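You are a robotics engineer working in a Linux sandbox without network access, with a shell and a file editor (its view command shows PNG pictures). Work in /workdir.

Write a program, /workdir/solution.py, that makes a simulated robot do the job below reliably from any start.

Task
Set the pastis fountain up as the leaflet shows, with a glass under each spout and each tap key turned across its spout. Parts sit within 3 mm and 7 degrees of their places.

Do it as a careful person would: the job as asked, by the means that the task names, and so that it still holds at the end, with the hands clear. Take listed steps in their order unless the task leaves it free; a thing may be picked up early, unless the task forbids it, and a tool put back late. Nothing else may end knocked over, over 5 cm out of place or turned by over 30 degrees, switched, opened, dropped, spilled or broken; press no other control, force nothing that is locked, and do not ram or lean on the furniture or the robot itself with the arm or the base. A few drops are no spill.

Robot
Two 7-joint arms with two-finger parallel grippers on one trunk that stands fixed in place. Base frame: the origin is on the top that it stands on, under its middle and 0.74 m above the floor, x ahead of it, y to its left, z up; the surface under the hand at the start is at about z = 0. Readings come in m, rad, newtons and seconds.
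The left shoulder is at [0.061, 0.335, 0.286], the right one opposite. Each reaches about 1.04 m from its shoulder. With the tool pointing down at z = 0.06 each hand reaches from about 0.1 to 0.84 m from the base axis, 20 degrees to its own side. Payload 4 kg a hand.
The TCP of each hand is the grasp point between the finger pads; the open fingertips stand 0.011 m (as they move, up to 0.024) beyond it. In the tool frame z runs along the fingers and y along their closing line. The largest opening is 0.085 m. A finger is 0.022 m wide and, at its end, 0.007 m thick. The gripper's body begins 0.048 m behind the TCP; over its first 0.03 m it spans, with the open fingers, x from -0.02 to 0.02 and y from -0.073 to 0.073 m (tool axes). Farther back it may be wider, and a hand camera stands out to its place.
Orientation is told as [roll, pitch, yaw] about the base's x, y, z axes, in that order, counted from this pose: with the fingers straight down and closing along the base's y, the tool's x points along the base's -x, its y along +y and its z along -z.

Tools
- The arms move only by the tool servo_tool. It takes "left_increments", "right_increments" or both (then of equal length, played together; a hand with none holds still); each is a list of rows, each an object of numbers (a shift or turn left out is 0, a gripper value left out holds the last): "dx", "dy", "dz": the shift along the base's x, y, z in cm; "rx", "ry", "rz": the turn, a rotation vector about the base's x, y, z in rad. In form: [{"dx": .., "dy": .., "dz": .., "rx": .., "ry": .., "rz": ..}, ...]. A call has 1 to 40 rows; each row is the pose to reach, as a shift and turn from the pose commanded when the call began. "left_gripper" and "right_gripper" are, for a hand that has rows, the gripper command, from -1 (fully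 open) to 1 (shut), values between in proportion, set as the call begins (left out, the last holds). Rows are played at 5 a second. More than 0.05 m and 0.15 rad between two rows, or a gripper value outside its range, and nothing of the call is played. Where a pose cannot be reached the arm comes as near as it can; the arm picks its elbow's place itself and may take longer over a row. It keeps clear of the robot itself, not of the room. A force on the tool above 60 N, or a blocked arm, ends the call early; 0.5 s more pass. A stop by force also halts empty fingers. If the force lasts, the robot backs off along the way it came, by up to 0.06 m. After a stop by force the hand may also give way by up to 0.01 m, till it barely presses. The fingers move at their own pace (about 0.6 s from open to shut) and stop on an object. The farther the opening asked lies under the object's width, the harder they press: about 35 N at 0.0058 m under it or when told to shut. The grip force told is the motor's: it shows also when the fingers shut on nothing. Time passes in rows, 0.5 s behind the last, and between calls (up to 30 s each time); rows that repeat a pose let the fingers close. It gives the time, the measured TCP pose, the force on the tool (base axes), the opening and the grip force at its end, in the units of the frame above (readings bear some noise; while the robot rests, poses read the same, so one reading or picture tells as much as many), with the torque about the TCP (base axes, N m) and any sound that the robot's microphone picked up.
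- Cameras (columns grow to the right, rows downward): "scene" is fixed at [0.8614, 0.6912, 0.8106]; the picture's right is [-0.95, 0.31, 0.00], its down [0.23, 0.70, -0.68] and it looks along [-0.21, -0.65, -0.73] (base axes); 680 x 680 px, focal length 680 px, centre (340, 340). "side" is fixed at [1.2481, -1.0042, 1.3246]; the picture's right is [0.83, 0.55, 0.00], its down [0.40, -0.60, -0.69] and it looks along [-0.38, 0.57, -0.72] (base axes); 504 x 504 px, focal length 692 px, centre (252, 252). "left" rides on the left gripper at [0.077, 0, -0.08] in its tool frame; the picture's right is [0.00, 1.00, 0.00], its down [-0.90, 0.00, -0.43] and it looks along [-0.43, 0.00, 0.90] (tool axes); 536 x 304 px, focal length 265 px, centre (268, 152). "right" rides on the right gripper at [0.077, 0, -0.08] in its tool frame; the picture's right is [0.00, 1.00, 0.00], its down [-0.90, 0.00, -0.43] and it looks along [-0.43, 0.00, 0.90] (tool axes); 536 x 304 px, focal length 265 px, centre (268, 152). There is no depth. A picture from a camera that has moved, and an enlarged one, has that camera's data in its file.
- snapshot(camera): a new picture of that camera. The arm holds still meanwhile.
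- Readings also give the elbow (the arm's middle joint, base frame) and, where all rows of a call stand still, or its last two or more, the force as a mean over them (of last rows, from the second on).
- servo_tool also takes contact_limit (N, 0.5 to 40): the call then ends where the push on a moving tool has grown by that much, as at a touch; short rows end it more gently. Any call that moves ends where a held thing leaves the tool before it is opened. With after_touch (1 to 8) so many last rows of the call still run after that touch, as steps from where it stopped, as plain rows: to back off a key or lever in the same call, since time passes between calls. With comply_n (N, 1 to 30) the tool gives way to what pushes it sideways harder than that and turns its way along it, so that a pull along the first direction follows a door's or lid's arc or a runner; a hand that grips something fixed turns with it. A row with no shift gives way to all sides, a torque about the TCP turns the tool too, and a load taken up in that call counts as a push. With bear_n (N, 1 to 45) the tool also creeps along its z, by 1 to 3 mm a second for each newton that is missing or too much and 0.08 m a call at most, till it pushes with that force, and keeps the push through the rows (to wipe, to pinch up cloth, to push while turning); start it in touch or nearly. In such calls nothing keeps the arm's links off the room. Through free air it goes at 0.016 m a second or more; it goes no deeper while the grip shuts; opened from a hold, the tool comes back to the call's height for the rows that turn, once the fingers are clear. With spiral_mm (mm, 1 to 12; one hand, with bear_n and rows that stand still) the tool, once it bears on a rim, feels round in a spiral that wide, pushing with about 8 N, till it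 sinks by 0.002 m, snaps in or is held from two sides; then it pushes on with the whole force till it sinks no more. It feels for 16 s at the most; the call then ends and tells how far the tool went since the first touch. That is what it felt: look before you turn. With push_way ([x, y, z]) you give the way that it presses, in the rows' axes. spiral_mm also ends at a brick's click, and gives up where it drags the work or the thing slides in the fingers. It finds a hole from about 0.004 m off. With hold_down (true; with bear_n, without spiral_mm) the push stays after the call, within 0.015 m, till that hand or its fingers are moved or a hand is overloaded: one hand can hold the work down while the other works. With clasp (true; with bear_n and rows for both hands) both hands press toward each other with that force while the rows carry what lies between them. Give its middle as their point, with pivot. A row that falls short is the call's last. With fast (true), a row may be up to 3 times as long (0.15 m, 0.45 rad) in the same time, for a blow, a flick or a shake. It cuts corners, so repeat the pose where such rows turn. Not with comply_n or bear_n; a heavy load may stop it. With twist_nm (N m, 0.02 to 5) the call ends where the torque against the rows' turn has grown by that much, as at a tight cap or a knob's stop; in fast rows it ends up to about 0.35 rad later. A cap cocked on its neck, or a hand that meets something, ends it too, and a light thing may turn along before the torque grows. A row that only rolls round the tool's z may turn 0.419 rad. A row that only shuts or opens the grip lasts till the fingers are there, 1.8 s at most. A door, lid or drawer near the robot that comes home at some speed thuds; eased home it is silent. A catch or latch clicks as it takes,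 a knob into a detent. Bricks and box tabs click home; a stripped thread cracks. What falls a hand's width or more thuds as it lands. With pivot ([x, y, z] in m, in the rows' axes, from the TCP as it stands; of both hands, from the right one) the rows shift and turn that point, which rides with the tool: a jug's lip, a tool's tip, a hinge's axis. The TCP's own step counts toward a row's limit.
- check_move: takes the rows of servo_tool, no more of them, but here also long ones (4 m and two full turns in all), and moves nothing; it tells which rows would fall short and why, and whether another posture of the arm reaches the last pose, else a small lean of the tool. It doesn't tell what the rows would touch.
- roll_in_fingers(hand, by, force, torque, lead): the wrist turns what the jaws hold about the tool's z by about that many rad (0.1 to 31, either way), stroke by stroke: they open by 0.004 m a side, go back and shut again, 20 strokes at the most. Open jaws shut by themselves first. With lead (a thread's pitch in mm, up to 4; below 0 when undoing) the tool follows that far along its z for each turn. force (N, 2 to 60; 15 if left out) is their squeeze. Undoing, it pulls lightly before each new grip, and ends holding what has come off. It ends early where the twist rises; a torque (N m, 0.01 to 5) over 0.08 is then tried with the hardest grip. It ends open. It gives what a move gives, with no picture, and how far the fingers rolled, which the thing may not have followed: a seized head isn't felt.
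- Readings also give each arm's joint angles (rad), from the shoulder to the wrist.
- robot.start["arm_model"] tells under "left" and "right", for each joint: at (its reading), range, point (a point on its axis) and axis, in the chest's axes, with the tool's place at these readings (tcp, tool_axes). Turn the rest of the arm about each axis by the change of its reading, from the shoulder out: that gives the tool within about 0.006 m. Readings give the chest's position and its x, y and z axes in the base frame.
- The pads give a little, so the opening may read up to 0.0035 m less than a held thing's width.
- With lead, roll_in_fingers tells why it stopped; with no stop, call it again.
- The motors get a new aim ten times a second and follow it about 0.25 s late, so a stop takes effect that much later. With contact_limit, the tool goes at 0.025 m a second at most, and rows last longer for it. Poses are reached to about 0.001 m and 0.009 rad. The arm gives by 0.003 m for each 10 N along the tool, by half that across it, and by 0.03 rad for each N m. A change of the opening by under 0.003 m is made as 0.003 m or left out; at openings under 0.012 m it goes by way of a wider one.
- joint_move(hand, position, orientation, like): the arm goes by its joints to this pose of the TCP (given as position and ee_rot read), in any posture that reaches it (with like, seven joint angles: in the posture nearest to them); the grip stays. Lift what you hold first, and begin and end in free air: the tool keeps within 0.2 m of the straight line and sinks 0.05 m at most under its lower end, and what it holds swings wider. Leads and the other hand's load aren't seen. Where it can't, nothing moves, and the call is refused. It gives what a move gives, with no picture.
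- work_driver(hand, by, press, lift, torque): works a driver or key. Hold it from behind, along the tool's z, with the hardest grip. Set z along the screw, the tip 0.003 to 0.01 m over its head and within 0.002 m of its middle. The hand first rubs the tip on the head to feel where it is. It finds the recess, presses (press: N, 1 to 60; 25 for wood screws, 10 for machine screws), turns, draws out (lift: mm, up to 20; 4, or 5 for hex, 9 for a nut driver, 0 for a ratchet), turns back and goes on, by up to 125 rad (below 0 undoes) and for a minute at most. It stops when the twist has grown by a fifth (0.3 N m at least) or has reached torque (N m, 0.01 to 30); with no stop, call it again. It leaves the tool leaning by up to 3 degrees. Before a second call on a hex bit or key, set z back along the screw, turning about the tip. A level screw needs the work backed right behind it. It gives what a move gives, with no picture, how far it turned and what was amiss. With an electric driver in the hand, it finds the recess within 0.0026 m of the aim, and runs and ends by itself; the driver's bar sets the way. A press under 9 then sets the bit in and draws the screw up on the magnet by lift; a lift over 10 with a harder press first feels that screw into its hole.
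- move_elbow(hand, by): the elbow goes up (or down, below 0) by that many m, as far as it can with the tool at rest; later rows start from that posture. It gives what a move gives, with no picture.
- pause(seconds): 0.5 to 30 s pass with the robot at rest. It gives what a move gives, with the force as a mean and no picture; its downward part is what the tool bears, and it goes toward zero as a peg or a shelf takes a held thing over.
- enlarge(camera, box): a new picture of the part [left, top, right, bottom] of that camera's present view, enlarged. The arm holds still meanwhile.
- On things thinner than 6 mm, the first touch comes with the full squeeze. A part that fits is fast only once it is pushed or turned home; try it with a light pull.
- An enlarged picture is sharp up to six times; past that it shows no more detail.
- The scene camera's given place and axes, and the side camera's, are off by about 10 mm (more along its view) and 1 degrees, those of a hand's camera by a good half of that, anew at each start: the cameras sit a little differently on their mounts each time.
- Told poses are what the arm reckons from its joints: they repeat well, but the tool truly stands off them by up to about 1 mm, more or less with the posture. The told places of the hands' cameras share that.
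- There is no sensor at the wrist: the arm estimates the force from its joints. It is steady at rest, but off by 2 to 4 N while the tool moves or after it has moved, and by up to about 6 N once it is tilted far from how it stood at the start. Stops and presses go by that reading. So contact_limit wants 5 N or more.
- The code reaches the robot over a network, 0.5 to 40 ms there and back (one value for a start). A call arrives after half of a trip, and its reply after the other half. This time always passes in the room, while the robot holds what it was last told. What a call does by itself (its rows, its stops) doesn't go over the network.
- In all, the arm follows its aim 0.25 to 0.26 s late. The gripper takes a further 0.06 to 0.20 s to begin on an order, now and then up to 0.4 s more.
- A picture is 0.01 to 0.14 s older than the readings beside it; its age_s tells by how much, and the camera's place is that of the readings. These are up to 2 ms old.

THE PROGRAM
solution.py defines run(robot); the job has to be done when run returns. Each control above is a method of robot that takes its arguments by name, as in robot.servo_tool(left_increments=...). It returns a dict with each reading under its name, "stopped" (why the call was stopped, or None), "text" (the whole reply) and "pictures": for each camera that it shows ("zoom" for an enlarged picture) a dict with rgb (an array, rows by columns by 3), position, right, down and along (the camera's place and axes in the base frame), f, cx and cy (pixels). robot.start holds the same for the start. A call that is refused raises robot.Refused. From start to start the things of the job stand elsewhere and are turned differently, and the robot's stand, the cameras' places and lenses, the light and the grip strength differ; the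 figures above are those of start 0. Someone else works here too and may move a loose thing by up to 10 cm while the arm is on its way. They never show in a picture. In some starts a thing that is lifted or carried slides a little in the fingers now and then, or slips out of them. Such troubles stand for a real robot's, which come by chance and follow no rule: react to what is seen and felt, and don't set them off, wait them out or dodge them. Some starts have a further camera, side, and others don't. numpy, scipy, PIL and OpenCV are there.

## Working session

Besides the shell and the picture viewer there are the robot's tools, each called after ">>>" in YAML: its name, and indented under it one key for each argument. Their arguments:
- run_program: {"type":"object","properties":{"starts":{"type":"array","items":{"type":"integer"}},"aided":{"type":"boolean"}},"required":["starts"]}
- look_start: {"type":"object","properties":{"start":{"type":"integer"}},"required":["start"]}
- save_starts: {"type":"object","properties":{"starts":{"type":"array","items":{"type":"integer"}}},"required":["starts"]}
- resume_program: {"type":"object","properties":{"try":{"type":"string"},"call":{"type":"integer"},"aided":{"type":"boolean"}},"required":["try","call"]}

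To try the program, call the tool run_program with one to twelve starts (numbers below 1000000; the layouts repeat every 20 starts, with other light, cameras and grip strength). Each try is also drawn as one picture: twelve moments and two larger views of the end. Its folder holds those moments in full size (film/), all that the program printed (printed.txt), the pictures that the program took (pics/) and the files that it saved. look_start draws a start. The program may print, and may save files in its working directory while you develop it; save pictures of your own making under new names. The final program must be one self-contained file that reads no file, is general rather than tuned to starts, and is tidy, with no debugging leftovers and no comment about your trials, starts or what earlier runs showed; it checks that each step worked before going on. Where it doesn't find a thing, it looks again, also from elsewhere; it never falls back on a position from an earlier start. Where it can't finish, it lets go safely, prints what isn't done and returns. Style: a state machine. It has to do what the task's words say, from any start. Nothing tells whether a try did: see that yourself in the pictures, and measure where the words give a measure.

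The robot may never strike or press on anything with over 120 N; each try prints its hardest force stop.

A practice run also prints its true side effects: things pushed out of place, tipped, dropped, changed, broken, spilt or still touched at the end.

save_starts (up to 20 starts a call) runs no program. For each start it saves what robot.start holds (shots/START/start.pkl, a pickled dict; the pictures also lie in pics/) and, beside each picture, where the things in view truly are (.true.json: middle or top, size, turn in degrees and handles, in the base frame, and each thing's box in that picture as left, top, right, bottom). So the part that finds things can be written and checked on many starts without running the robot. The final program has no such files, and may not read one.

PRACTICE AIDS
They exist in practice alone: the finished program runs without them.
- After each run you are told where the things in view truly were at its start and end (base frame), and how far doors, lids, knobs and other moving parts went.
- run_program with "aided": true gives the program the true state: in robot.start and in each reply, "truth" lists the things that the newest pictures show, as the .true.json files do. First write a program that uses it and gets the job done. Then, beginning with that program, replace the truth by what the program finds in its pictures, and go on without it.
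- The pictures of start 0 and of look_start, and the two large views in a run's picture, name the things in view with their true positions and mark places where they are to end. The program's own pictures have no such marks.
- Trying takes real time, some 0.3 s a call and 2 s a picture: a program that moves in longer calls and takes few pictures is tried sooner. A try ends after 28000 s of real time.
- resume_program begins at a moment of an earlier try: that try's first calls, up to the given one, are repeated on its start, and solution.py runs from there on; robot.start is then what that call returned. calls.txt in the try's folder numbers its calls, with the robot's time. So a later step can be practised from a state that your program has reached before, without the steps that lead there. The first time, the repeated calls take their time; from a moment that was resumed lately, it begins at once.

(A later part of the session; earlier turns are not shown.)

```bash
cd /workdir && cat src/40_hand.py && cat src/90_dev.py
```

```text
# ---------------------------------------------------------------- moving

FULL_OPENING = 0.085
TOUCH = 6.0
POSTURE = np.array([-0.4, 0.5, -0.9, 1.5, 0.4, 1.4, 2.4])


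class Trouble(Exception):
    """A step did not go as it should."""


def fingertip(width):
    """How far the fingertips stand beyond the TCP at that opening."""
    swing = (width / 2 - 0.005) / 0.057
    return 0.024 - 0.0526 * (1 - np.sqrt(1 - swing ** 2))


def finger_blocks(width):
    """The corners, in the tool frame, of three convex pieces for each finger."""
    tip, half = fingertip(width) / MM, width / 2 / MM
    pieces = [box((-11, 11), (half, half + 8), (tip - 39, tip - 0.5)),
              box((-9, 9), (half + 6, half + 16), (tip - 45, tip - 6)),
              box((-20, 20), (half + 1, half + 22), (tip - 38,)) + box((-20, 20), (5, 74), (-50,))]
    return [np.array(piece) * [MM, side * MM, MM] for piece in pieces for side in (-1, 1)]


def room(points, opening):
    """How far the nearest of these points, in the tool frame, lies from the hand or from its way up."""
    half = opening / 2
    pieces = np.array([(0, 0.011, half + 0.016, fingertip(opening)), (0, 0.02, half + 0.035, -0.02),
                       (0, 0.04, 0.075, -0.045), (0.077, 0.025, 0.045, -0.06)])[:, :, None]
    middle, depth, breadth, bottom = pieces.transpose(1, 0, 2)
    x, y, z = points.T
    return np.max([np.abs(x - middle) - depth, np.abs(y) - breadth, z - bottom], axis=0).min()


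def pointing_down(position, yaw):
    return Pose(position, turn_z(yaw) @ TOOL_DOWN)


class Hand:
    """One arm with its gripper and camera."""

    def __init__(self, robot, side):
        self.robot, self.side = robot, side
        self.sign = 1 if side == "left" else -1
        self.take_readings(robot.start)
        self.aim = self.pose
        self.load, self.load_width = None, 0.0
        self.mount = Pose()
        self.camera = View(robot.start["pictures"][side])
        self.lens = self.pose.inverse() @ self.camera.told
        model = robot.start["arm_model"][side]
        joints = np.array(model["point"])
        self.shoulder = joints[1] + robot.start["chest position"]
        self.wrist = -UP * np.linalg.norm(joints[5] - model["tcp"])
        self.reach = np.linalg.norm(joints[3] - joints[1]) + np.linalg.norm(joints[5] - joints[3]) - 0.008
        self.rest = pointing_down(self.shoulder + [0.42, self.sign * 0.08, 0.03], self.sign * 0.8)

    def take_readings(self, reply):
        position, angles, self.width, self.squeeze, self.joints = (
            reply[f"{self.side}_{name}"] for name in ("position", "ee_rot", "width", "grasp_force", "joint angles"))
        self.pose = Pose(position, Rotation.from_euler("xyz", angles).as_matrix() @ TOOL_DOWN)

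    @property
    def holds(self):
        return self.width > self.load_width - 3 * MM and self.squeeze > 2

    @property
    def load_pose(self):
        return self.pose @ self.load.pose

    def yaw_of(self, pose):
        """The tool's yaw, counted within this wrist's range."""
        return self.sign * POSTURE[6] + wrap(pose.yaw - self.sign * POSTURE[6], 2 * np.pi)

    def reaches(self, pose):
        return (np.linalg.norm(pose.apply(self.wrist) - self.shoulder) < self.reach
                and abs(self.sign * self.yaw_of(pose) - POSTURE[6]) < 2.7)

    def within_reach(self, pose):
        """The pose, drawn toward the shoulder on its level as far as is needed to reach it."""
        arm = pose.apply(self.wrist) - self.shoulder
        excess = np.linalg.norm(arm[:2]) - np.sqrt(self.reach ** 2 - arm[2] ** 2)
        return pose.shifted(-unit(arm * [1, 1, 0]) * max(0.0, excess))

    def play(self, poses, opening=None, **options):
        """Goes through the poses, one for each row. Tells why the robot stopped early, if it did."""
        steps = [np.r_[(pose.p - self.aim.p) * 100, turn_between(self.aim.R, pose.R)] for pose in poses]
        options[f"{self.side}_increments"] = [dict(zip(("dx", "dy", "dz", "rx", "ry", "rz"), map(float, step)))
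                                              for step in steps]
        if opening is not None:
            options[f"{self.side}_gripper"] = float(np.clip(1 - 2 * opening / FULL_OPENING, -1, 1))
        reply = self.robot.servo_tool(**options)
        self.take_readings(reply)
        exact = not reply["stopped"] and "bear_n" not in options and np.linalg.norm(self.pose.p - poses[-1].p) < 4 * MM
        self.aim = blend(poses[-1], self.pose, 0.25) if exact else self.pose
        if self.load and not self.holds:
            raise Trouble(f"the {self.load.kind.name} has left the fingers")
        return reply["stopped"]

    def line(self, start, goal, stride):
        """Rows from one pose to another that begin and end gently."""
        spin = self.yaw_of(goal) - self.yaw_of(start)
        unspun = Pose(goal.p, turn_z(-spin) @ goal.R)
        rows = max(np.linalg.norm(goal.p - start.p) / stride,
                   (abs(spin) + np.linalg.norm(turn_between(start.R, unspun.R))) / 0.11)
        shares = np.linspace(0, 1, int(np.ceil(1.3 * rows + 1e-6)) + 1)[1:]
        poses = []
        for share in shares - 0.3 * np.sin(2 * np.pi * shares) / (2 * np.pi):
            pose = blend(start, unspun, share)
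            poses.append(Pose(pose.p, turn_z(spin * share) @ pose.R))
        return poses

    def go(self, *goals, opening=None):
        """Moves through free air by way of these poses, and comes to rest."""
        poses = [self.aim]
        for goal in goals:
            if np.linalg.norm(goal.p - poses[-1].p) > 0.5 * MM or angle_between(goal, poses[-1]) > 0.01:
                poses += self.line(poses[-1], goal, 0.025 if self.load else 0.04)
        poses = poses[1:] + [goals[-1]]
        for first in range(0, len(poses), 24):
            stopped = self.play(poses[first:first + 24], opening)
            if stopped or np.linalg.norm(self.pose.p - poses[:first + 24][-1].p) > 5 * MM:
                raise Trouble(f"the {self.side} hand did not get there: {stopped or 'out of reach'}")

    def feel(self, goal, stride=4 * MM):
        """Moves slowly to a pose; tells whether it touched something on the way."""
        poses = self.line(self.aim, goal, max(stride, np.linalg.norm(goal.p - self.aim.p) / 28))
        return bool(self.play(poses + [goal], contact_limit=TOUCH))

    def set_fingers(self, opening):
        self.play([self.aim], opening)

    def take(self, part, grip):
        """Moves to a grip and closes the fingers, which bring the part into line with them."""
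        if self.feel(grip):
            raise Trouble(f"the fingers met something beside the {part.kind.name}")
        self.set_fingers(part.width - 4 * MM)
        self.play([self.aim] * 2)
        if abs(self.width - part.width) > 3 * MM:
            raise Trouble(f"the fingers missed the {part.kind.name}")
        self.load, self.load_width = Part(part.kind, grip.inverse() @ part.pose), part.width
        self.load.pose.p[::2] = self.pose.local(part.pose.p)[::2]

    def let_go(self, opening):
        self.load = None
        self.set_fingers(opening)

    def unwind(self):
        """Brings an arm that is wound the other way round into its usual posture, high over the table."""
        if np.abs(self.joints - POSTURE).max() > 2.5:
            high = pointing_down(self.shoulder + [0.46, 0, 0.14], 0.0)
            self.go(self.aim.raised(high.p[2] - self.aim.p[2]), high)
            self.take_readings(self.robot.joint_move(hand=self.side, position=high.p.tolist(),
                                                     orientation=[0, 0, 0], like=POSTURE.tolist()))
            self.aim = self.pose

    def zoom(self, points, margin):
        """An enlarged view of some points, with a margin about them."""
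        self.camera.told, self.camera.mount = self.pose @ self.lens, self.mount
        pixels, size = self.camera.project(points), np.array(self.camera.free.shape[::-1])
        half = np.ptp(pixels, axis=0) / 2 + margin * self.camera.scale(points.mean(0))
        half = np.clip(max(half / size), 1 / 12, 0.5) * size
        middle = np.clip((pixels.min(0) + pixels.max(0)) / 2, half, size - half)
        corners = [int(round(v)) for v in (*(middle - half), *(middle + half))]
        return self.view_of(self.robot.enlarge(camera=self.side, box=corners)["pictures"]["zoom"])

    def look(self, part):
        return self.zoom(part.corners, 10 * MM)

    def look_near(self, point, radius):
        return self.zoom(point[None], radius)

    def look_around(self):
        return self.view_of(self.robot.snapshot(camera=self.side)["pictures"][self.side])

    def view_of(self, picture):
        """The view in a new picture. The camera's told place on the tool shifts a little with the posture,
        and the load goes with it."""
        view = View(picture, self.mount)
        before, self.lens = self.lens, self.pose.inverse() @ view.told
        if self.load:
            self.load.pose = self.lens @ before.inverse() @ self.load.pose
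        return view.covered(self.pose.apply(block) for block in finger_blocks(self.width))

    def past_load(self, view):
        return view.covered((self.load_pose.apply(body.corners) for body in self.load.kind.shape.bodies), 4 * MM)


# ================================================================ development only
import pickle, traceback, io
np.set_printoptions(precision=4, suppress=True, linewidth=200)
NAMES = {'fountain foot': FOOT, 'fountain stem': STEM, 'pastis glass': GLASS, 'tap crown': CROWN, 'tap key': KEY, 'red seal': SEAL, 'glass globe': GLOBE, 'ice strainer': STRAINER, 'fountain lid': LID}
LOG = []; TRACE = []; BUDGET = 800
class Spy:
    def __init__(s, robot):
        s.r = robot; s.start = robot.start; s.Refused = robot.Refused; s.n = 0; s.truth = robot.start.get('truth'); s.t = 0
    def __getattr__(s, name):
        def call(**kw):
            if s.n > BUDGET: raise SystemError('call budget')
            r = getattr(s.r, name)(**kw); s.n += 1
            s.t = r.get('t', s.t)
            if r.get('truth'): s.truth = r['truth']
            TRACE.append((s.n, name, {k: v for k, v in r.items() if k not in ('pictures', 'text', 'arm_model')}))
            for p in r['pictures'].values(): p['call'] = s.n; p['truth'] = r.get('truth')
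            for l in r['text'].split('\n'):
                if l and not any(l.startswith(k) for k in ('t:', 'left_', 'right_', 'chest', 'taken')) and 'joints allow' not in l and 'times; it' not in l: print(f'   |{s.n}|', l)
            return r
        return call
_init = View.__init__
def _vinit(s, picture, mount=None):
    _init(s, picture, mount); s.picture = picture
View.__init__ = _vinit
def pack(v):
    p = dict(v.picture); p['rgb'] = cv2.imencode('.png', p['rgb'])[1]
    return dict(picture=p, mount=(v.mount.p, v.mount.R), free=cv2.imencode('.png', v.free)[1])
def tpose(t): return upright([*t['centre'][:2], t['foot_top_z'][0]], np.radians(t['yaw']))
NOTES = io.StringIO()
def note(s, *a): print(f'[{s.robot.n} t{s.robot.t}]', *[round(float(x), 4) if isinstance(x, (float, np.floating)) else x for x in a], file=NOTES)
def seen(s, tag, kind, pose, view, score, others=(), before=None):
    extra = []; views = view if isinstance(view, list) else [view]; view = views[0]
    if before is not None: extra += ['moved', ((pose.p - before.p) / MM).round(2), np.degrees(turn_between(before.R, pose.R)).round(1)]
    ts = [t for t in view.picture.get('truth') or [] if NAMES.get(t['name']) is kind]
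    if ts:
        mid = pose.apply(kind.shape.middle); t = min(ts, key=lambda t: np.linalg.norm(t['centre'] - mid)); extra += ['truth', t['centre'], t['foot_top_z'], t['yaw'], t.get('tilt'), 'err', ((mid - t['centre']) / MM).round(1)]
    s.note(tag, kind.name, round(score, 2), pose.p, round(np.degrees(pose.yaw), 1), f't{np.degrees(pose.tilt):.1f}', *extra)
    LOG.append(dict(tag=tag, kind=kind.name, pose=(pose.p, pose.R), before=before and (before.p, before.R), views=[pack(v) for v in views], score=score, others=[(o.kind.name, o.pose.p, o.pose.R) for o in others], call=s.robot.n))
Job.note, Job.seen = note, seen
def surveyed(s, centre, views):
    LOG.append(dict(tag='survey', centre=centre, views=[pack(v) for v in views], foot=(s.foot.pose.p, s.foot.pose.R), call=s.robot.n, others=[(o.kind.name, o.pose.p, o.pose.R) for o in s.parts()]))
def debug_recover(s):
    s.note('recover at', s.hand.pose.p, s.hand.width, s.hand.squeeze); print('   at call', s.robot.n)
Job.surveyed, Job.debug_recover = surveyed, debug_recover
def run(robot):
    try: Job(Spy(robot)).run()
    except Exception: print(traceback.format_exc()[-700:])
    open('notes.txt', 'w').write(NOTES.getvalue()); pickle.dump(LOG, open('log.pkl', 'wb')); pickle.dump(TRACE, open('trace.pkl', 'wb'))
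```

```bash
cd /workdir && sed -n 1,270p src/50_job.py
```

```text
# ---------------------------------------------------------------- the job

CLEARANCE = 0.02
SURE = 0.7
MOST_SETBACKS = 16
WORK_AREA = np.array([0.55, 0.0, 0.0]), 0.32
SIDE = 0.29


class Job:
    """The state machine. Each state is a method that returns the next state, or None at the end."""

    def __init__(self, robot):
        self.robot = robot
        self.hands = [Hand(robot, "left"), Hand(robot, "right")]
        self.places = leaflet()
        self.fitted, self.loose, self.holders = {}, [], []
        self.foot_seen_by = {}
        self.hand, self.place, self.part, self.lost = self.hands[0], None, None, None
        self.resume, self.in_doubt = self.get_ready, False
        self.setbacks, self.setbacks_at_grasp = 0, 0

    def run(self):
        state = self.get_ready
        while state:
            try:
                state = state()
            except (Trouble, self.robot.Refused) as trouble:
                print(f"{state.__name__}: {trouble}")
                self.setbacks += 1
                state = self.recover if self.setbacks < MOST_SETBACKS + 8 else None
        left = [place.kind.name for place in self.places if place not in self.fitted]
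        print("Not done: " + ", ".join(left) if left else "The fountain is set up.")

    # what is known of the table

    @property
    def foot(self):
        return self.fitted[self.places[0]]

    def parts(self, but=None):
        return [part for part in (*self.fitted.values(), *self.loose) if part is not but]

    def missing(self, kind):
        return sum(place.kind is kind for place in self.places) > sum(part.kind is kind for part in self.parts())

    def open_places(self):
        """The empty places, but for those that the crown or the globe has put out of reach."""
        first = max(self.places.index(place) for place in self.fitted if place.kind in (FOOT, CROWN, GLOBE))
        return [place for place in self.places[first:] if place not in self.fitted]

    def hand_for(self, point):
        return self.hands[int(point[1] < self.foot.pose.p[1])]

    def other(self, hand):
        return self.hands[self.hands[0] is hand]

    def seat(self, place):
        """Where a place's part belongs, from where the part under it is."""
        base = self.fitted[place.base].pose
        if place.kind in (STEM, CROWN):
            base = upright(base.p, self.foot.pose.yaw)
        return base @ place.seat

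    def target(self, place):
        """The seat, shifted within its play toward where it is meant to be over the foot."""
        seat = self.seat(place)
        off = ((self.foot_seen_by[self.hand] @ place.on_foot).p - seat.p) * [1, 1, 0]
        return seat.shifted(unit(off) * min(np.linalg.norm(off), 0.45 * MM))

    # ways through the room

    def top_near(self, start, end, radius):
        """The highest point of the parts within a radius of a way, seen from above."""
        way, top = (end - start)[:2], BOARD
        for corners in (part.corners for part in self.parts()):
            along = np.clip((corners - start)[:, :2] @ way / (way @ way + 1e-9), 0, 1)
            near = np.linalg.norm((corners - start)[:, :2] - along[:, None] * way, axis=1) < radius
            top = max(top, corners[near, 2].max(initial=BOARD))
        return top

    def clear_height(self, hand, start, end):
        """The least height of the TCP at which the hand and its load pass over everything on a way."""
        below, radius = 0.025, hand.width / 2 + 0.02
        if hand.load:
            below = max(below, hand.load.corners[:, 2].max())
            radius = max(radius, np.linalg.norm(hand.load.corners[:, :2], axis=1).max())
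        return CLEARANCE + max(self.top_near(start, end, radius + 0.025) + below, self.top_near(start, end, 0.125))

    def cross(self, hand, goal, opening=None):
        """Up, across and down to a pose."""
        self.hand, start = hand, pointing_down(hand.aim.p, hand.aim.yaw)
        height = self.clear_height(hand, start.p, goal.p)
        corners = [hand.within_reach(pose.raised(max(0, height - pose.p[2]))) for pose in (start, goal)]
        hand.go(*corners, goal, opening=opening)

    def park(self, hand):
        if apart(hand.aim, hand.rest) > 0.01:
            self.cross(hand, hand.rest)

    def travel(self, hand, goal, opening=None):
        """Crosses to a pose, with the other hand out of the way."""
        self.park(self.other(hand))
        self.cross(hand, goal, opening)

    def look_out(self, hand, point, yaw, height, slant):
        """Takes the TCP to that height, where the camera sees a point at a slant from straight down."""
        pose = pointing_down([*point[:2], height], hand.sign * yaw)
        back = (pose.apply(hand.lens.p)[2] - point[2]) * np.tan(slant) - hand.lens.p[0]
        pose = hand.within_reach(pose.shifted(pose.R[:, 0] * back))
        pose.p[2] = max(height, self.clear_height(hand, pose.p, pose.p))
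        self.travel(hand, pose, FULL_OPENING)

    def free_spot(self, hand):
        """The point on the hand's board that lies farthest from all parts."""
        corners = np.vstack([part.corners for part in self.parts()] + self.holders)
        points = self.foot.pose.p + [0, hand.sign * SIDE, BOARD] + grid(0.08, 0.02)
        return max(points, key=lambda point: np.linalg.norm((corners - point)[:, :2], axis=1).min())

    def tool_yaws(self, hand, kind, yaw):
        """The yaws of the tool that suit a part turned by that yaw, the handiest first."""
        period = kind.period or np.pi / 8
        yaws = wrap(yaw if kind.period else 0, period) + period * np.arange(-10, 11)
        yaws = [y for y in yaws if -0.25 < hand.sign * y < np.pi + 0.25]
        return sorted(yaws, key=lambda y: abs(hand.sign * y - 1.0))

    # getting to know the table

    def get_ready(self):
        for hand in self.hands:
            self.hand = hand
            hand.unwind()
        self.resume = self.find_foot
        return self.find_foot

    def views_of_table(self):
        for hand in self.hands if not self.setbacks else ():
            yield View(self.robot.start["pictures"][hand.side])
        for hand in self.hands:
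            self.look_out(hand, WORK_AREA[0], 0.5 * (self.setbacks % 3), 0.33, 0.2)
            yield hand.look_around()

    def find_foot(self):
        for view in self.views_of_table():
            for score, foot in search(FOOT, [view], *WORK_AREA, most=3)[:1]:
                self.note("foot", score)
                if score > SURE:
                    self.fitted[self.places[0]] = foot
                    return self.calibrate
        raise Trouble("the foot is not found")

    def calibrate(self):
        """Finds how each hand's camera sits on its mount, from views all round the foot."""
        for hand in self.hands:
            views, poses = [], []
            for yaw, aside in ((0.0, 0.12), (0.0, -0.02), (1.5, 0.0), (3.0, 0.0)):
                self.look_out(hand, self.foot.pose.p + [0, hand.sign * aside, 0], yaw, 0.2, 0.35)
                view = hand.look_near(self.foot.pose.p, 0.135)
                pose = search(FOOT, [view], self.foot.pose.p, 0.04, most=1)[0][1].pose
                pose = upright(pose.p, self.foot.pose.yaw + wrap(pose.yaw - self.foot.pose.yaw, QUARTER))
                for reach in (6 * MM, 3 * MM):
                    pose = fit(FOOT.shape, pose, [view], [0.01] * 3 + [0.03] * 3, reach)
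                self.seen("calibrate", FOOT, pose, view, likeness(Part(FOOT, pose), [view]))
                if likeness(Part(FOOT, pose), [view]) < SURE:
                    raise Trouble("the foot is not where it was")
                views.append(view)
                poses.append(pose)
            mount, foot, misfit = solve_mount(views, poses)
            self.note("mount", misfit)
            if misfit > 1.5 * MM:
                raise Trouble("the views of the foot do not agree")
            hand.mount, self.foot.pose, self.foot_seen_by[hand] = mount, foot, foot
        self.resume = self.choose
        return self.survey

    def examine(self, part):
        """Takes a close look at a resting part and corrects its pose. Tells whether it is there."""
        view, others = self.hand.look(part), self.parts(but=part)
        part.pose = refine(part, [view], others)
        self.seen("examine", part.kind, part.pose, view, likeness(part, [view], others), others)
        return likeness(part, [view], others) > SURE

    def study(self, part):
        """Finds how a part that may have fallen rests, from close by on two sides. Gives its likeness."""
        hand, views, others = self.hand_for(part.middle), [], self.parts()
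        for yaw in np.array([1.7, 0.1]) + 0.5 * (self.setbacks % 3):
            self.look_out(hand, part.middle, yaw, part.corners[:, 2].max() + 0.1, 0.35)
            views.append(hand.look(part))
        part.pose = refine_fallen(part, views, others)
        self.seen("study", part.kind, part.pose, views, likeness(part, views, others), others)
        return likeness(part, views, others)

    def scout(self, kinds, centre, half, fallen=False):
        """Searches a square from two sides for missing parts. Gives the likely finds, the best first."""
        hand, views, finds = self.hand_for(centre), [], []
        for yaw in np.array([0.0, 1.5]) + 0.5 * (self.setbacks % 3):
            self.look_out(hand, centre, yaw, 0.30, 0.3)
            views.append(hand.look_near(centre, half))
        self.surveyed(centre, views)
        for kind in filter(self.missing, kinds):
            finds += search(kind, views, centre, half, self.parts(), 8 if kind in (GLASS, KEY) else 4, fallen=fallen)
        return [part for score, part in sorted(finds, key=lambda find: -find[0]) if score > 0.45]

    def is_new(self, part):
        return self.missing(part.kind) and not any(part.overlaps(other) for other in self.parts())

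    def survey(self):
        """Looks over each hand's side of the foot for the loose parts."""
        for hand in self.hands:
            for part in self.scout(LOOSE_KINDS, self.foot.pose.p + [0, hand.sign * SIDE, 0], 0.2):
                if self.is_new(part) and self.examine(part):
                    self.loose.append(part)
        self.holders = [part.pose.p * [1, 1, 0] + spots(12, 30) for part in self.loose if part.kind in (KEY, SEAL)]
        return self.choose

    def hunt(self):
        """Looks for the part that is wanted: first where it was lost, then all over the table."""
        kind = self.place.kind
        squares = [(self.foot.pose.p + [0, aside, 0], 0.2) for aside in (SIDE, -SIDE, 0)]
        if self.lost is not None:
            squares.insert(0, (self.lost * [1, 1, 0], 0.14))
        for centre, half in squares:
            best, found = SURE, None
            for part in self.scout([kind], centre, half, fallen=True)[:4]:
                score = self.study(part) if best < 0.9 else 0
                if score > best and self.is_new(part):
                    best, found = score, part
            if found:
                self.loose.append(found)
                self.lost = None
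                return self.choose
        self.setbacks += 3
        raise Trouble(f"the {kind.name} is not found")

    # taking a part

    def choose(self):
        """Takes the next step of the leaflet; of like parts, the one nearest to a place of its kind."""
        empty = self.open_places()
        if self.in_doubt or not empty:
            return self.inspect
        self.place = empty[0]
        if self.missing(self.place.kind):
            return self.hunt
        pairs = [(place, part) for place in empty for part in self.loose if place.kind is part.kind is self.place.kind]
        self.place, self.part = min(pairs, key=lambda pair: pair[1].lies + apart(self.seat(pair[0]), pair[1].pose))
        return self.approach

    def grips(self, hand, part):
        """The tool poses for taking a part, the handiest first: by its top, or by its waist if it lies."""
        kind, pose = part.kind, part.pose
        if part.lies:
            waist = pose.apply(UP * part.waist[0])
            tips = max(part.bottom[2] + 2 * MM, waist[2] - 0.012)
            return [pointing_down([*waist[:2], tips + fingertip(part.width)], part.heading + part.waist[2])]
        over = [kind.ahead, 0, kind.pinch + fingertip(kind.width)]
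        return [pointing_down(pose.p + turn_z(yaw) @ over, yaw).turned(pose.lean, pose.p)
                for yaw in self.tool_yaws(hand, kind, pose.stood_up().yaw)]

    def cramp(self, hand, part, grip):
        """How badly the open fingers lack room at a grip; below 0 where they have some."""
        points = np.vstack([other.corners for other in self.parts(but=part)] + (self.holders if part.lies else []))
        return (not hand.reaches(grip.raised(0.05))) - min(room(grip.local(points), part.opening), 0.012)

    def best_grip(self, hand, part):
        return min(self.grips(hand, part), key=lambda grip: self.cramp(hand, part, grip))

    def best_waist(self, hand, part):
```

```bash
cd /workdir && sed -n 271,520p src/50_job.py
```

```text
        """The first waist of a lying part that leaves the fingers room; at each further try, the next best."""
        def cramp(waist):
            part.waist = waist
            return max(self.cramp(hand, part, self.best_grip(hand, part)), -2 * MM)
        return sorted(part.kind.waists, key=cramp)[part.tries % len(part.kind.waists)]

    def nearest_grip(self, hand, part, tool):
        return min(self.grips(hand, part), key=lambda grip: angle_between(grip, tool))

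    def approach(self):
        """Comes down over the part, until two looks in a row show it in one place."""
        part, kind, hand = self.part, self.part.kind, self.hand_for(self.part.middle)
        if part.lies:
            part.waist = self.best_waist(hand, part)
        part.tries += 1
        grip = self.best_grip(hand, part)
        self.travel(hand, grip.raised(max(self.clear_height(hand, grip.p, grip.p) - grip.p[2], 0.05)), part.opening)
        for look in range(5):
            before = part.pose
            if not self.examine(part):
                self.loose.remove(part)
                self.lost = before.p
                raise Trouble(f"the {kind.name} is not where it was")
            if look and apart(before, part.pose) < 1.5 * MM:
                return self.grasp
            grip = self.best_grip(hand, part)
            hover = grip.backed(part.corners[:, 2].max() + 0.012 + fingertip(part.width) - grip.p[2])
            hand.go(hover.raised(hand.aim.p[2] - hover.p[2]), hover)
        raise Trouble(f"the {kind.name} does not stand still")

    def grasp(self):
        hand, part = self.hand, self.part
        hand.take(part, self.nearest_grip(hand, part, hand.aim))
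        self.loose.remove(part)
        self.setbacks_at_grasp, part.tries = self.setbacks, 0
        if not part.lies:
            hand.load.pose = self.measure_load(lifted=False)
        hand.go(hand.aim.raised(0.025))
        return self.move_on

    def move_on(self):
        if not self.part.lies:
            return self.carry
        return self.hand_over if self.part.waist is self.part.kind.waists[0] else self.put_back

    def hand_over(self):
        """Passes a part that was lying to the other hand, which takes it by its top. Each hand leans halfway."""
        giver, taker, part = self.hand, self.other(self.hand), self.part
        spot = self.foot.pose.p + [-0.04, giver.sign * 0.17, 0]
        level = pointing_down(spot, giver.sign * 3 * QUARTER).raised(self.clear_height(giver, spot, spot) + 0.04)
        self.travel(giver, level)
        giver.go(level.turned(-giver.load_pose.lean / 2, level.p))
        offered = Part(part.kind, giver.load_pose)
        grip = self.nearest_grip(taker, offered, pointing_down(spot, np.pi))
        self.cross(taker, grip.backed(0.08), part.kind.opening)
        taker.go(grip.backed(0.035))
        taker.take(offered, grip)
        giver.let_go(part.opening)
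        part.pose = Pose(self.free_spot(taker), (taker.rest @ taker.load.pose).R)
        self.in_doubt = True
        giver.go(giver.aim.backed(0.1))
        taker.go(taker.within_reach(pointing_down(taker.aim.backed(0.05).p, taker.aim.yaw)))
        taker.load.pose = self.measure_load(lifted=part.kind is not KEY)
        return self.carry

    def measure_load(self, lifted=True):
        """How the load sits in the fingers now."""
        hand, kind = self.hand, self.hand.load.kind
        view = hand.look(Part(kind, hand.load_pose))
        score, pose = refine_held(Part(kind, hand.load_pose), view, hand.pose, lifted)
        self.seen("load", kind, pose, view, score, (), hand.load_pose)
        if lifted and score < 0.3:
            raise Trouble(f"the {kind.name} is not seen in the fingers")
        return hand.pose.inverse() @ pose

    # fitting it

    def tool_for(self, seat):
        """The tool pose that puts the load on a seat, at the yaw nearest to the tool's present one."""
        hand, kind = self.hand, self.hand.load.kind
        now = (hand.aim @ hand.load.pose).yaw
        yaw = now - wrap(now - seat.yaw, kind.period) if kind.period else now
        return upright(seat.p, yaw) @ hand.load.pose.inverse()

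    def carry(self):
        """Brings the load beside its place, so that the place shows."""
        hand, kind = self.hand, self.place.kind
        seat = self.seat(self.place)
        beside = pointing_down(seat.p, self.tool_yaws(hand, kind, seat.yaw)[0])
        beside = beside.shifted(-beside.R[:, 0] * kind.stand_off)
        beside.p[2] = self.clear_height(hand, beside.p, seat.p)
        self.travel(hand, beside)
        return self.sight

    def sight(self):
        """Measures the part on which the load is to sit."""
        hand, base = self.hand, self.fitted[self.place.base]
        others = self.parts(but=base)
        view = hand.past_load(hand.look_near(self.seat(self.place).p + UP * self.place.kind.depth / 2, 0.05))
        slack = standing(3 * MM, 0.01 if base.kind.period else 1e-4)
        found = Part(base.kind, fit(base.kind.shape, base.pose, [view], slack, 4 * MM, others))
        self.seen("sight", base.kind, found.pose, view, likeness(found, [view], others, 0.02), others, base.pose)
        if likeness(found, [view], others, 0.02) < 0.8:
            self.follow_fountain()
            raise Trouble(f"the {base.kind.name} is not where it was")
        base.pose = found.pose
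        if base is self.foot:
            self.foot_seen_by[hand] = base.pose
        return self.line_up

    def follow_fountain(self):
        """Looks whether the foot has been moved with all that is on it, or the part under the load alone."""
        hand, base = self.hand, self.fitted[self.place.base]
        view, before = hand.past_load(hand.look_around()), self.foot.pose
        for score, foot in search(FOOT, [view], before.p, 0.12, most=3, least=0.3)[:1]:
            if score > 0.6:
                move = upright(foot.pose.p, before.yaw + wrap(foot.pose.yaw - before.yaw, QUARTER)) @ before.inverse()
                for part in self.fitted.values():
                    part.pose = move @ part.pose
                self.foot_seen_by = {seer: move @ pose for seer, pose in self.foot_seen_by.items()}
        found = Part(base.kind, refine(base, [view], self.parts(but=base), 0.3))
        if likeness(found, [view], self.parts(but=base), 0.3) > 0.6:
            base.pose = found.pose

    def line_up(self):
        """Holds the load just over the mouth of its place."""
        hand, kind = self.hand, self.place.kind
        mouth = self.target(self.place).raised(kind.depth + 2 * MM)
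        above = self.tool_for(mouth.raised(0.013))
        hand.go(above.raised(max(0, hand.aim.p[2] - above.p[2])), above)
        hand.load.pose = self.measure_load()
        if hand.feel(self.tool_for(mouth), 3 * MM):
            raise Trouble(f"the {kind.name} met something over its place")
        for _ in range(8):
            miss = (hand.load_pose.p - mouth.p) * [1, 1, 0]
            if np.linalg.norm(miss) < kind.play:
                break
            hand.play([hand.aim.shifted(-0.6 * miss)] * 2)
        if np.linalg.norm(self.measure_load().p - hand.load.pose.p) > 2 * MM:
            raise Trouble(f"the {kind.name} slid in the fingers")
        return self.insert

    def gap(self):
        """How far the load is over the height at which it is let go."""
        return self.hand.load_pose.p[2] - self.seat(self.place).p[2] - self.place.kind.drop

    def insert(self):
        hand, kind = self.hand, self.place.kind
        hand.feel(hand.aim.raised(-self.gap()), 1.5 * MM)
        self.note("insert", (hand.load_pose.p - self.target(self.place).p) / MM)
        if self.gap() > 3 * MM and kind in (STEM, CROWN):
            hand.play([hand.aim] * 3, bear_n=8, spiral_mm=4)
            self.note("spiral", (hand.load_pose.p - self.target(self.place).p) / MM)
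        if self.gap() > 3 * MM:
            raise Trouble(f"the {kind.name} does not go in")
        return self.release

    def release(self):
        hand, kind = self.hand, self.place.kind
        self.fitted[self.place] = Part(kind, self.seat(self.place))
        hand.let_go(kind.opening)
        hand.go(hand.aim.raised(kind.shape.height - kind.pinch + 0.025))
        return self.verify

    # checking

    def check(self, place, leeway):
        """Takes a close look at a fitted part. If it is off its seat, it counts as loose or lost again."""
        part, seat = self.fitted[place], self.seat(place)
        kind, others, view = part.kind, self.parts(but=part), self.hand.look(part)
        spin, lift = 0.05 if kind.period else 1e-4, 0.2 * MM if kind is KEY else 2 * MM
        if kind is KEY:
            part.pose = seat
        found = Part(kind, fit(kind.shape, part.pose, [view], [2 * MM, 2 * MM, lift, 0.02, 0.02, spin], 3 * MM, others))
        score = likeness(found, [view], others, 0.3)
        self.seen("check", kind, found.pose, view, score, others, seat)
        if (score > 0.55 and np.linalg.norm(found.pose.p - seat.p) < leeway
                and angle_between(seat, found.pose) < min(0.1, 5 * MM / kind.shape.radius)):
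            part.pose = fit(kind.shape, part.pose, [view], standing(2 * MM, spin), 3 * MM, others)
            return
        del self.fitted[place]
        poses = [found.pose.turned(UP * yaw, found.pose.p) for yaw in np.arange(0, kind.period or 0.01, 0.05)]
        part.pose = sweep(kind.shape, poses, grid(2 * MM, 0.5 * MM), [view], 0.4 * MM, others, 0.3)
        self.loose.append(part)
        raise Trouble(f"the {kind.name} is not on its seat")

    def verify(self):
        """Checks the part just fitted; and all of them, if the next part will put some out of reach."""
        self.check(self.place, 2.8 * MM)
        self.in_doubt |= any(place.kind in (CROWN, GLOBE) for place in self.open_places()[:1])
        return self.choose

    def inspect(self):
        """Checks from both sides the fitted parts that a knock would shift."""
        places = [place for place in self.places
                  if place.kind in (GLASS, CROWN, KEY, LID) and place in self.fitted and place.base in self.fitted]
        for hand in self.hands if places else ():
            self.look_out(hand, self.foot.pose.p + [0, hand.sign * 0.15, 0.1], 0.0, 0.32, 0.25)
            for place in places:
                if place.kind in (CROWN, LID) or self.hand_for(self.seat(place).p) is hand:
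                    self.check(place, 5 * MM)
        self.in_doubt = False
        return self.choose if self.open_places() else self.finish

    # setbacks, and the end

    def recover(self):
        """Gets the hand clear of things, and goes back to the start of the step."""
        hand = self.hand
        self.debug_recover()
        if self.part and apart(hand.pose, self.foot.pose) < 0.15:
            self.in_doubt = True
        if hand.load and not hand.holds:
            self.lost, hand.load = hand.pose.p, None
        if self.part and not hand.load:
            hand.set_fingers(max(hand.width, self.part.opening))
        if hand.aim.p[2] < self.clear_height(hand, hand.aim.p, hand.aim.p) + 0.04:
            hand.go(hand.within_reach(hand.aim.backed(0.04)))
        self.hand = self.other(hand) if self.other(hand).load else hand
        if not self.hand.load:
            return self.resume if self.setbacks < MOST_SETBACKS else self.finish
        if self.setbacks >= min(self.setbacks_at_grasp + 3, MOST_SETBACKS):
            return self.put_back
        return self.move_on

    def put_back(self):
        """Sets the load down to be taken anew: where it stood, or in the open if it was lying."""
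        hand, part = self.hand, self.part
        self.setbacks += 1
        if part.lies:
            part.pose = part.pose.turned(UP * (hand.sign * QUARTER - part.heading), part.middle)
            part.pose = part.pose.shifted(self.free_spot(hand) - part.bottom)
        down = (part.pose @ hand.load.pose.inverse()).raised(part.kind.drop)
        if self.setbacks < MOST_SETBACKS + 4:
            self.travel(hand, down.raised(0.03))
        hand.feel(hand.aim.raised(down.p[2] - hand.aim.p[2]))
        hand.let_go(part.opening)
        self.loose.append(part)
        hand.go(hand.within_reach(hand.aim.backed(0.05)))
        return self.choose if self.setbacks < MOST_SETBACKS else self.finish

    def finish(self):
        for hand in self.hands:
            self.park(hand)


def run(robot):
    Job(robot).run()
```

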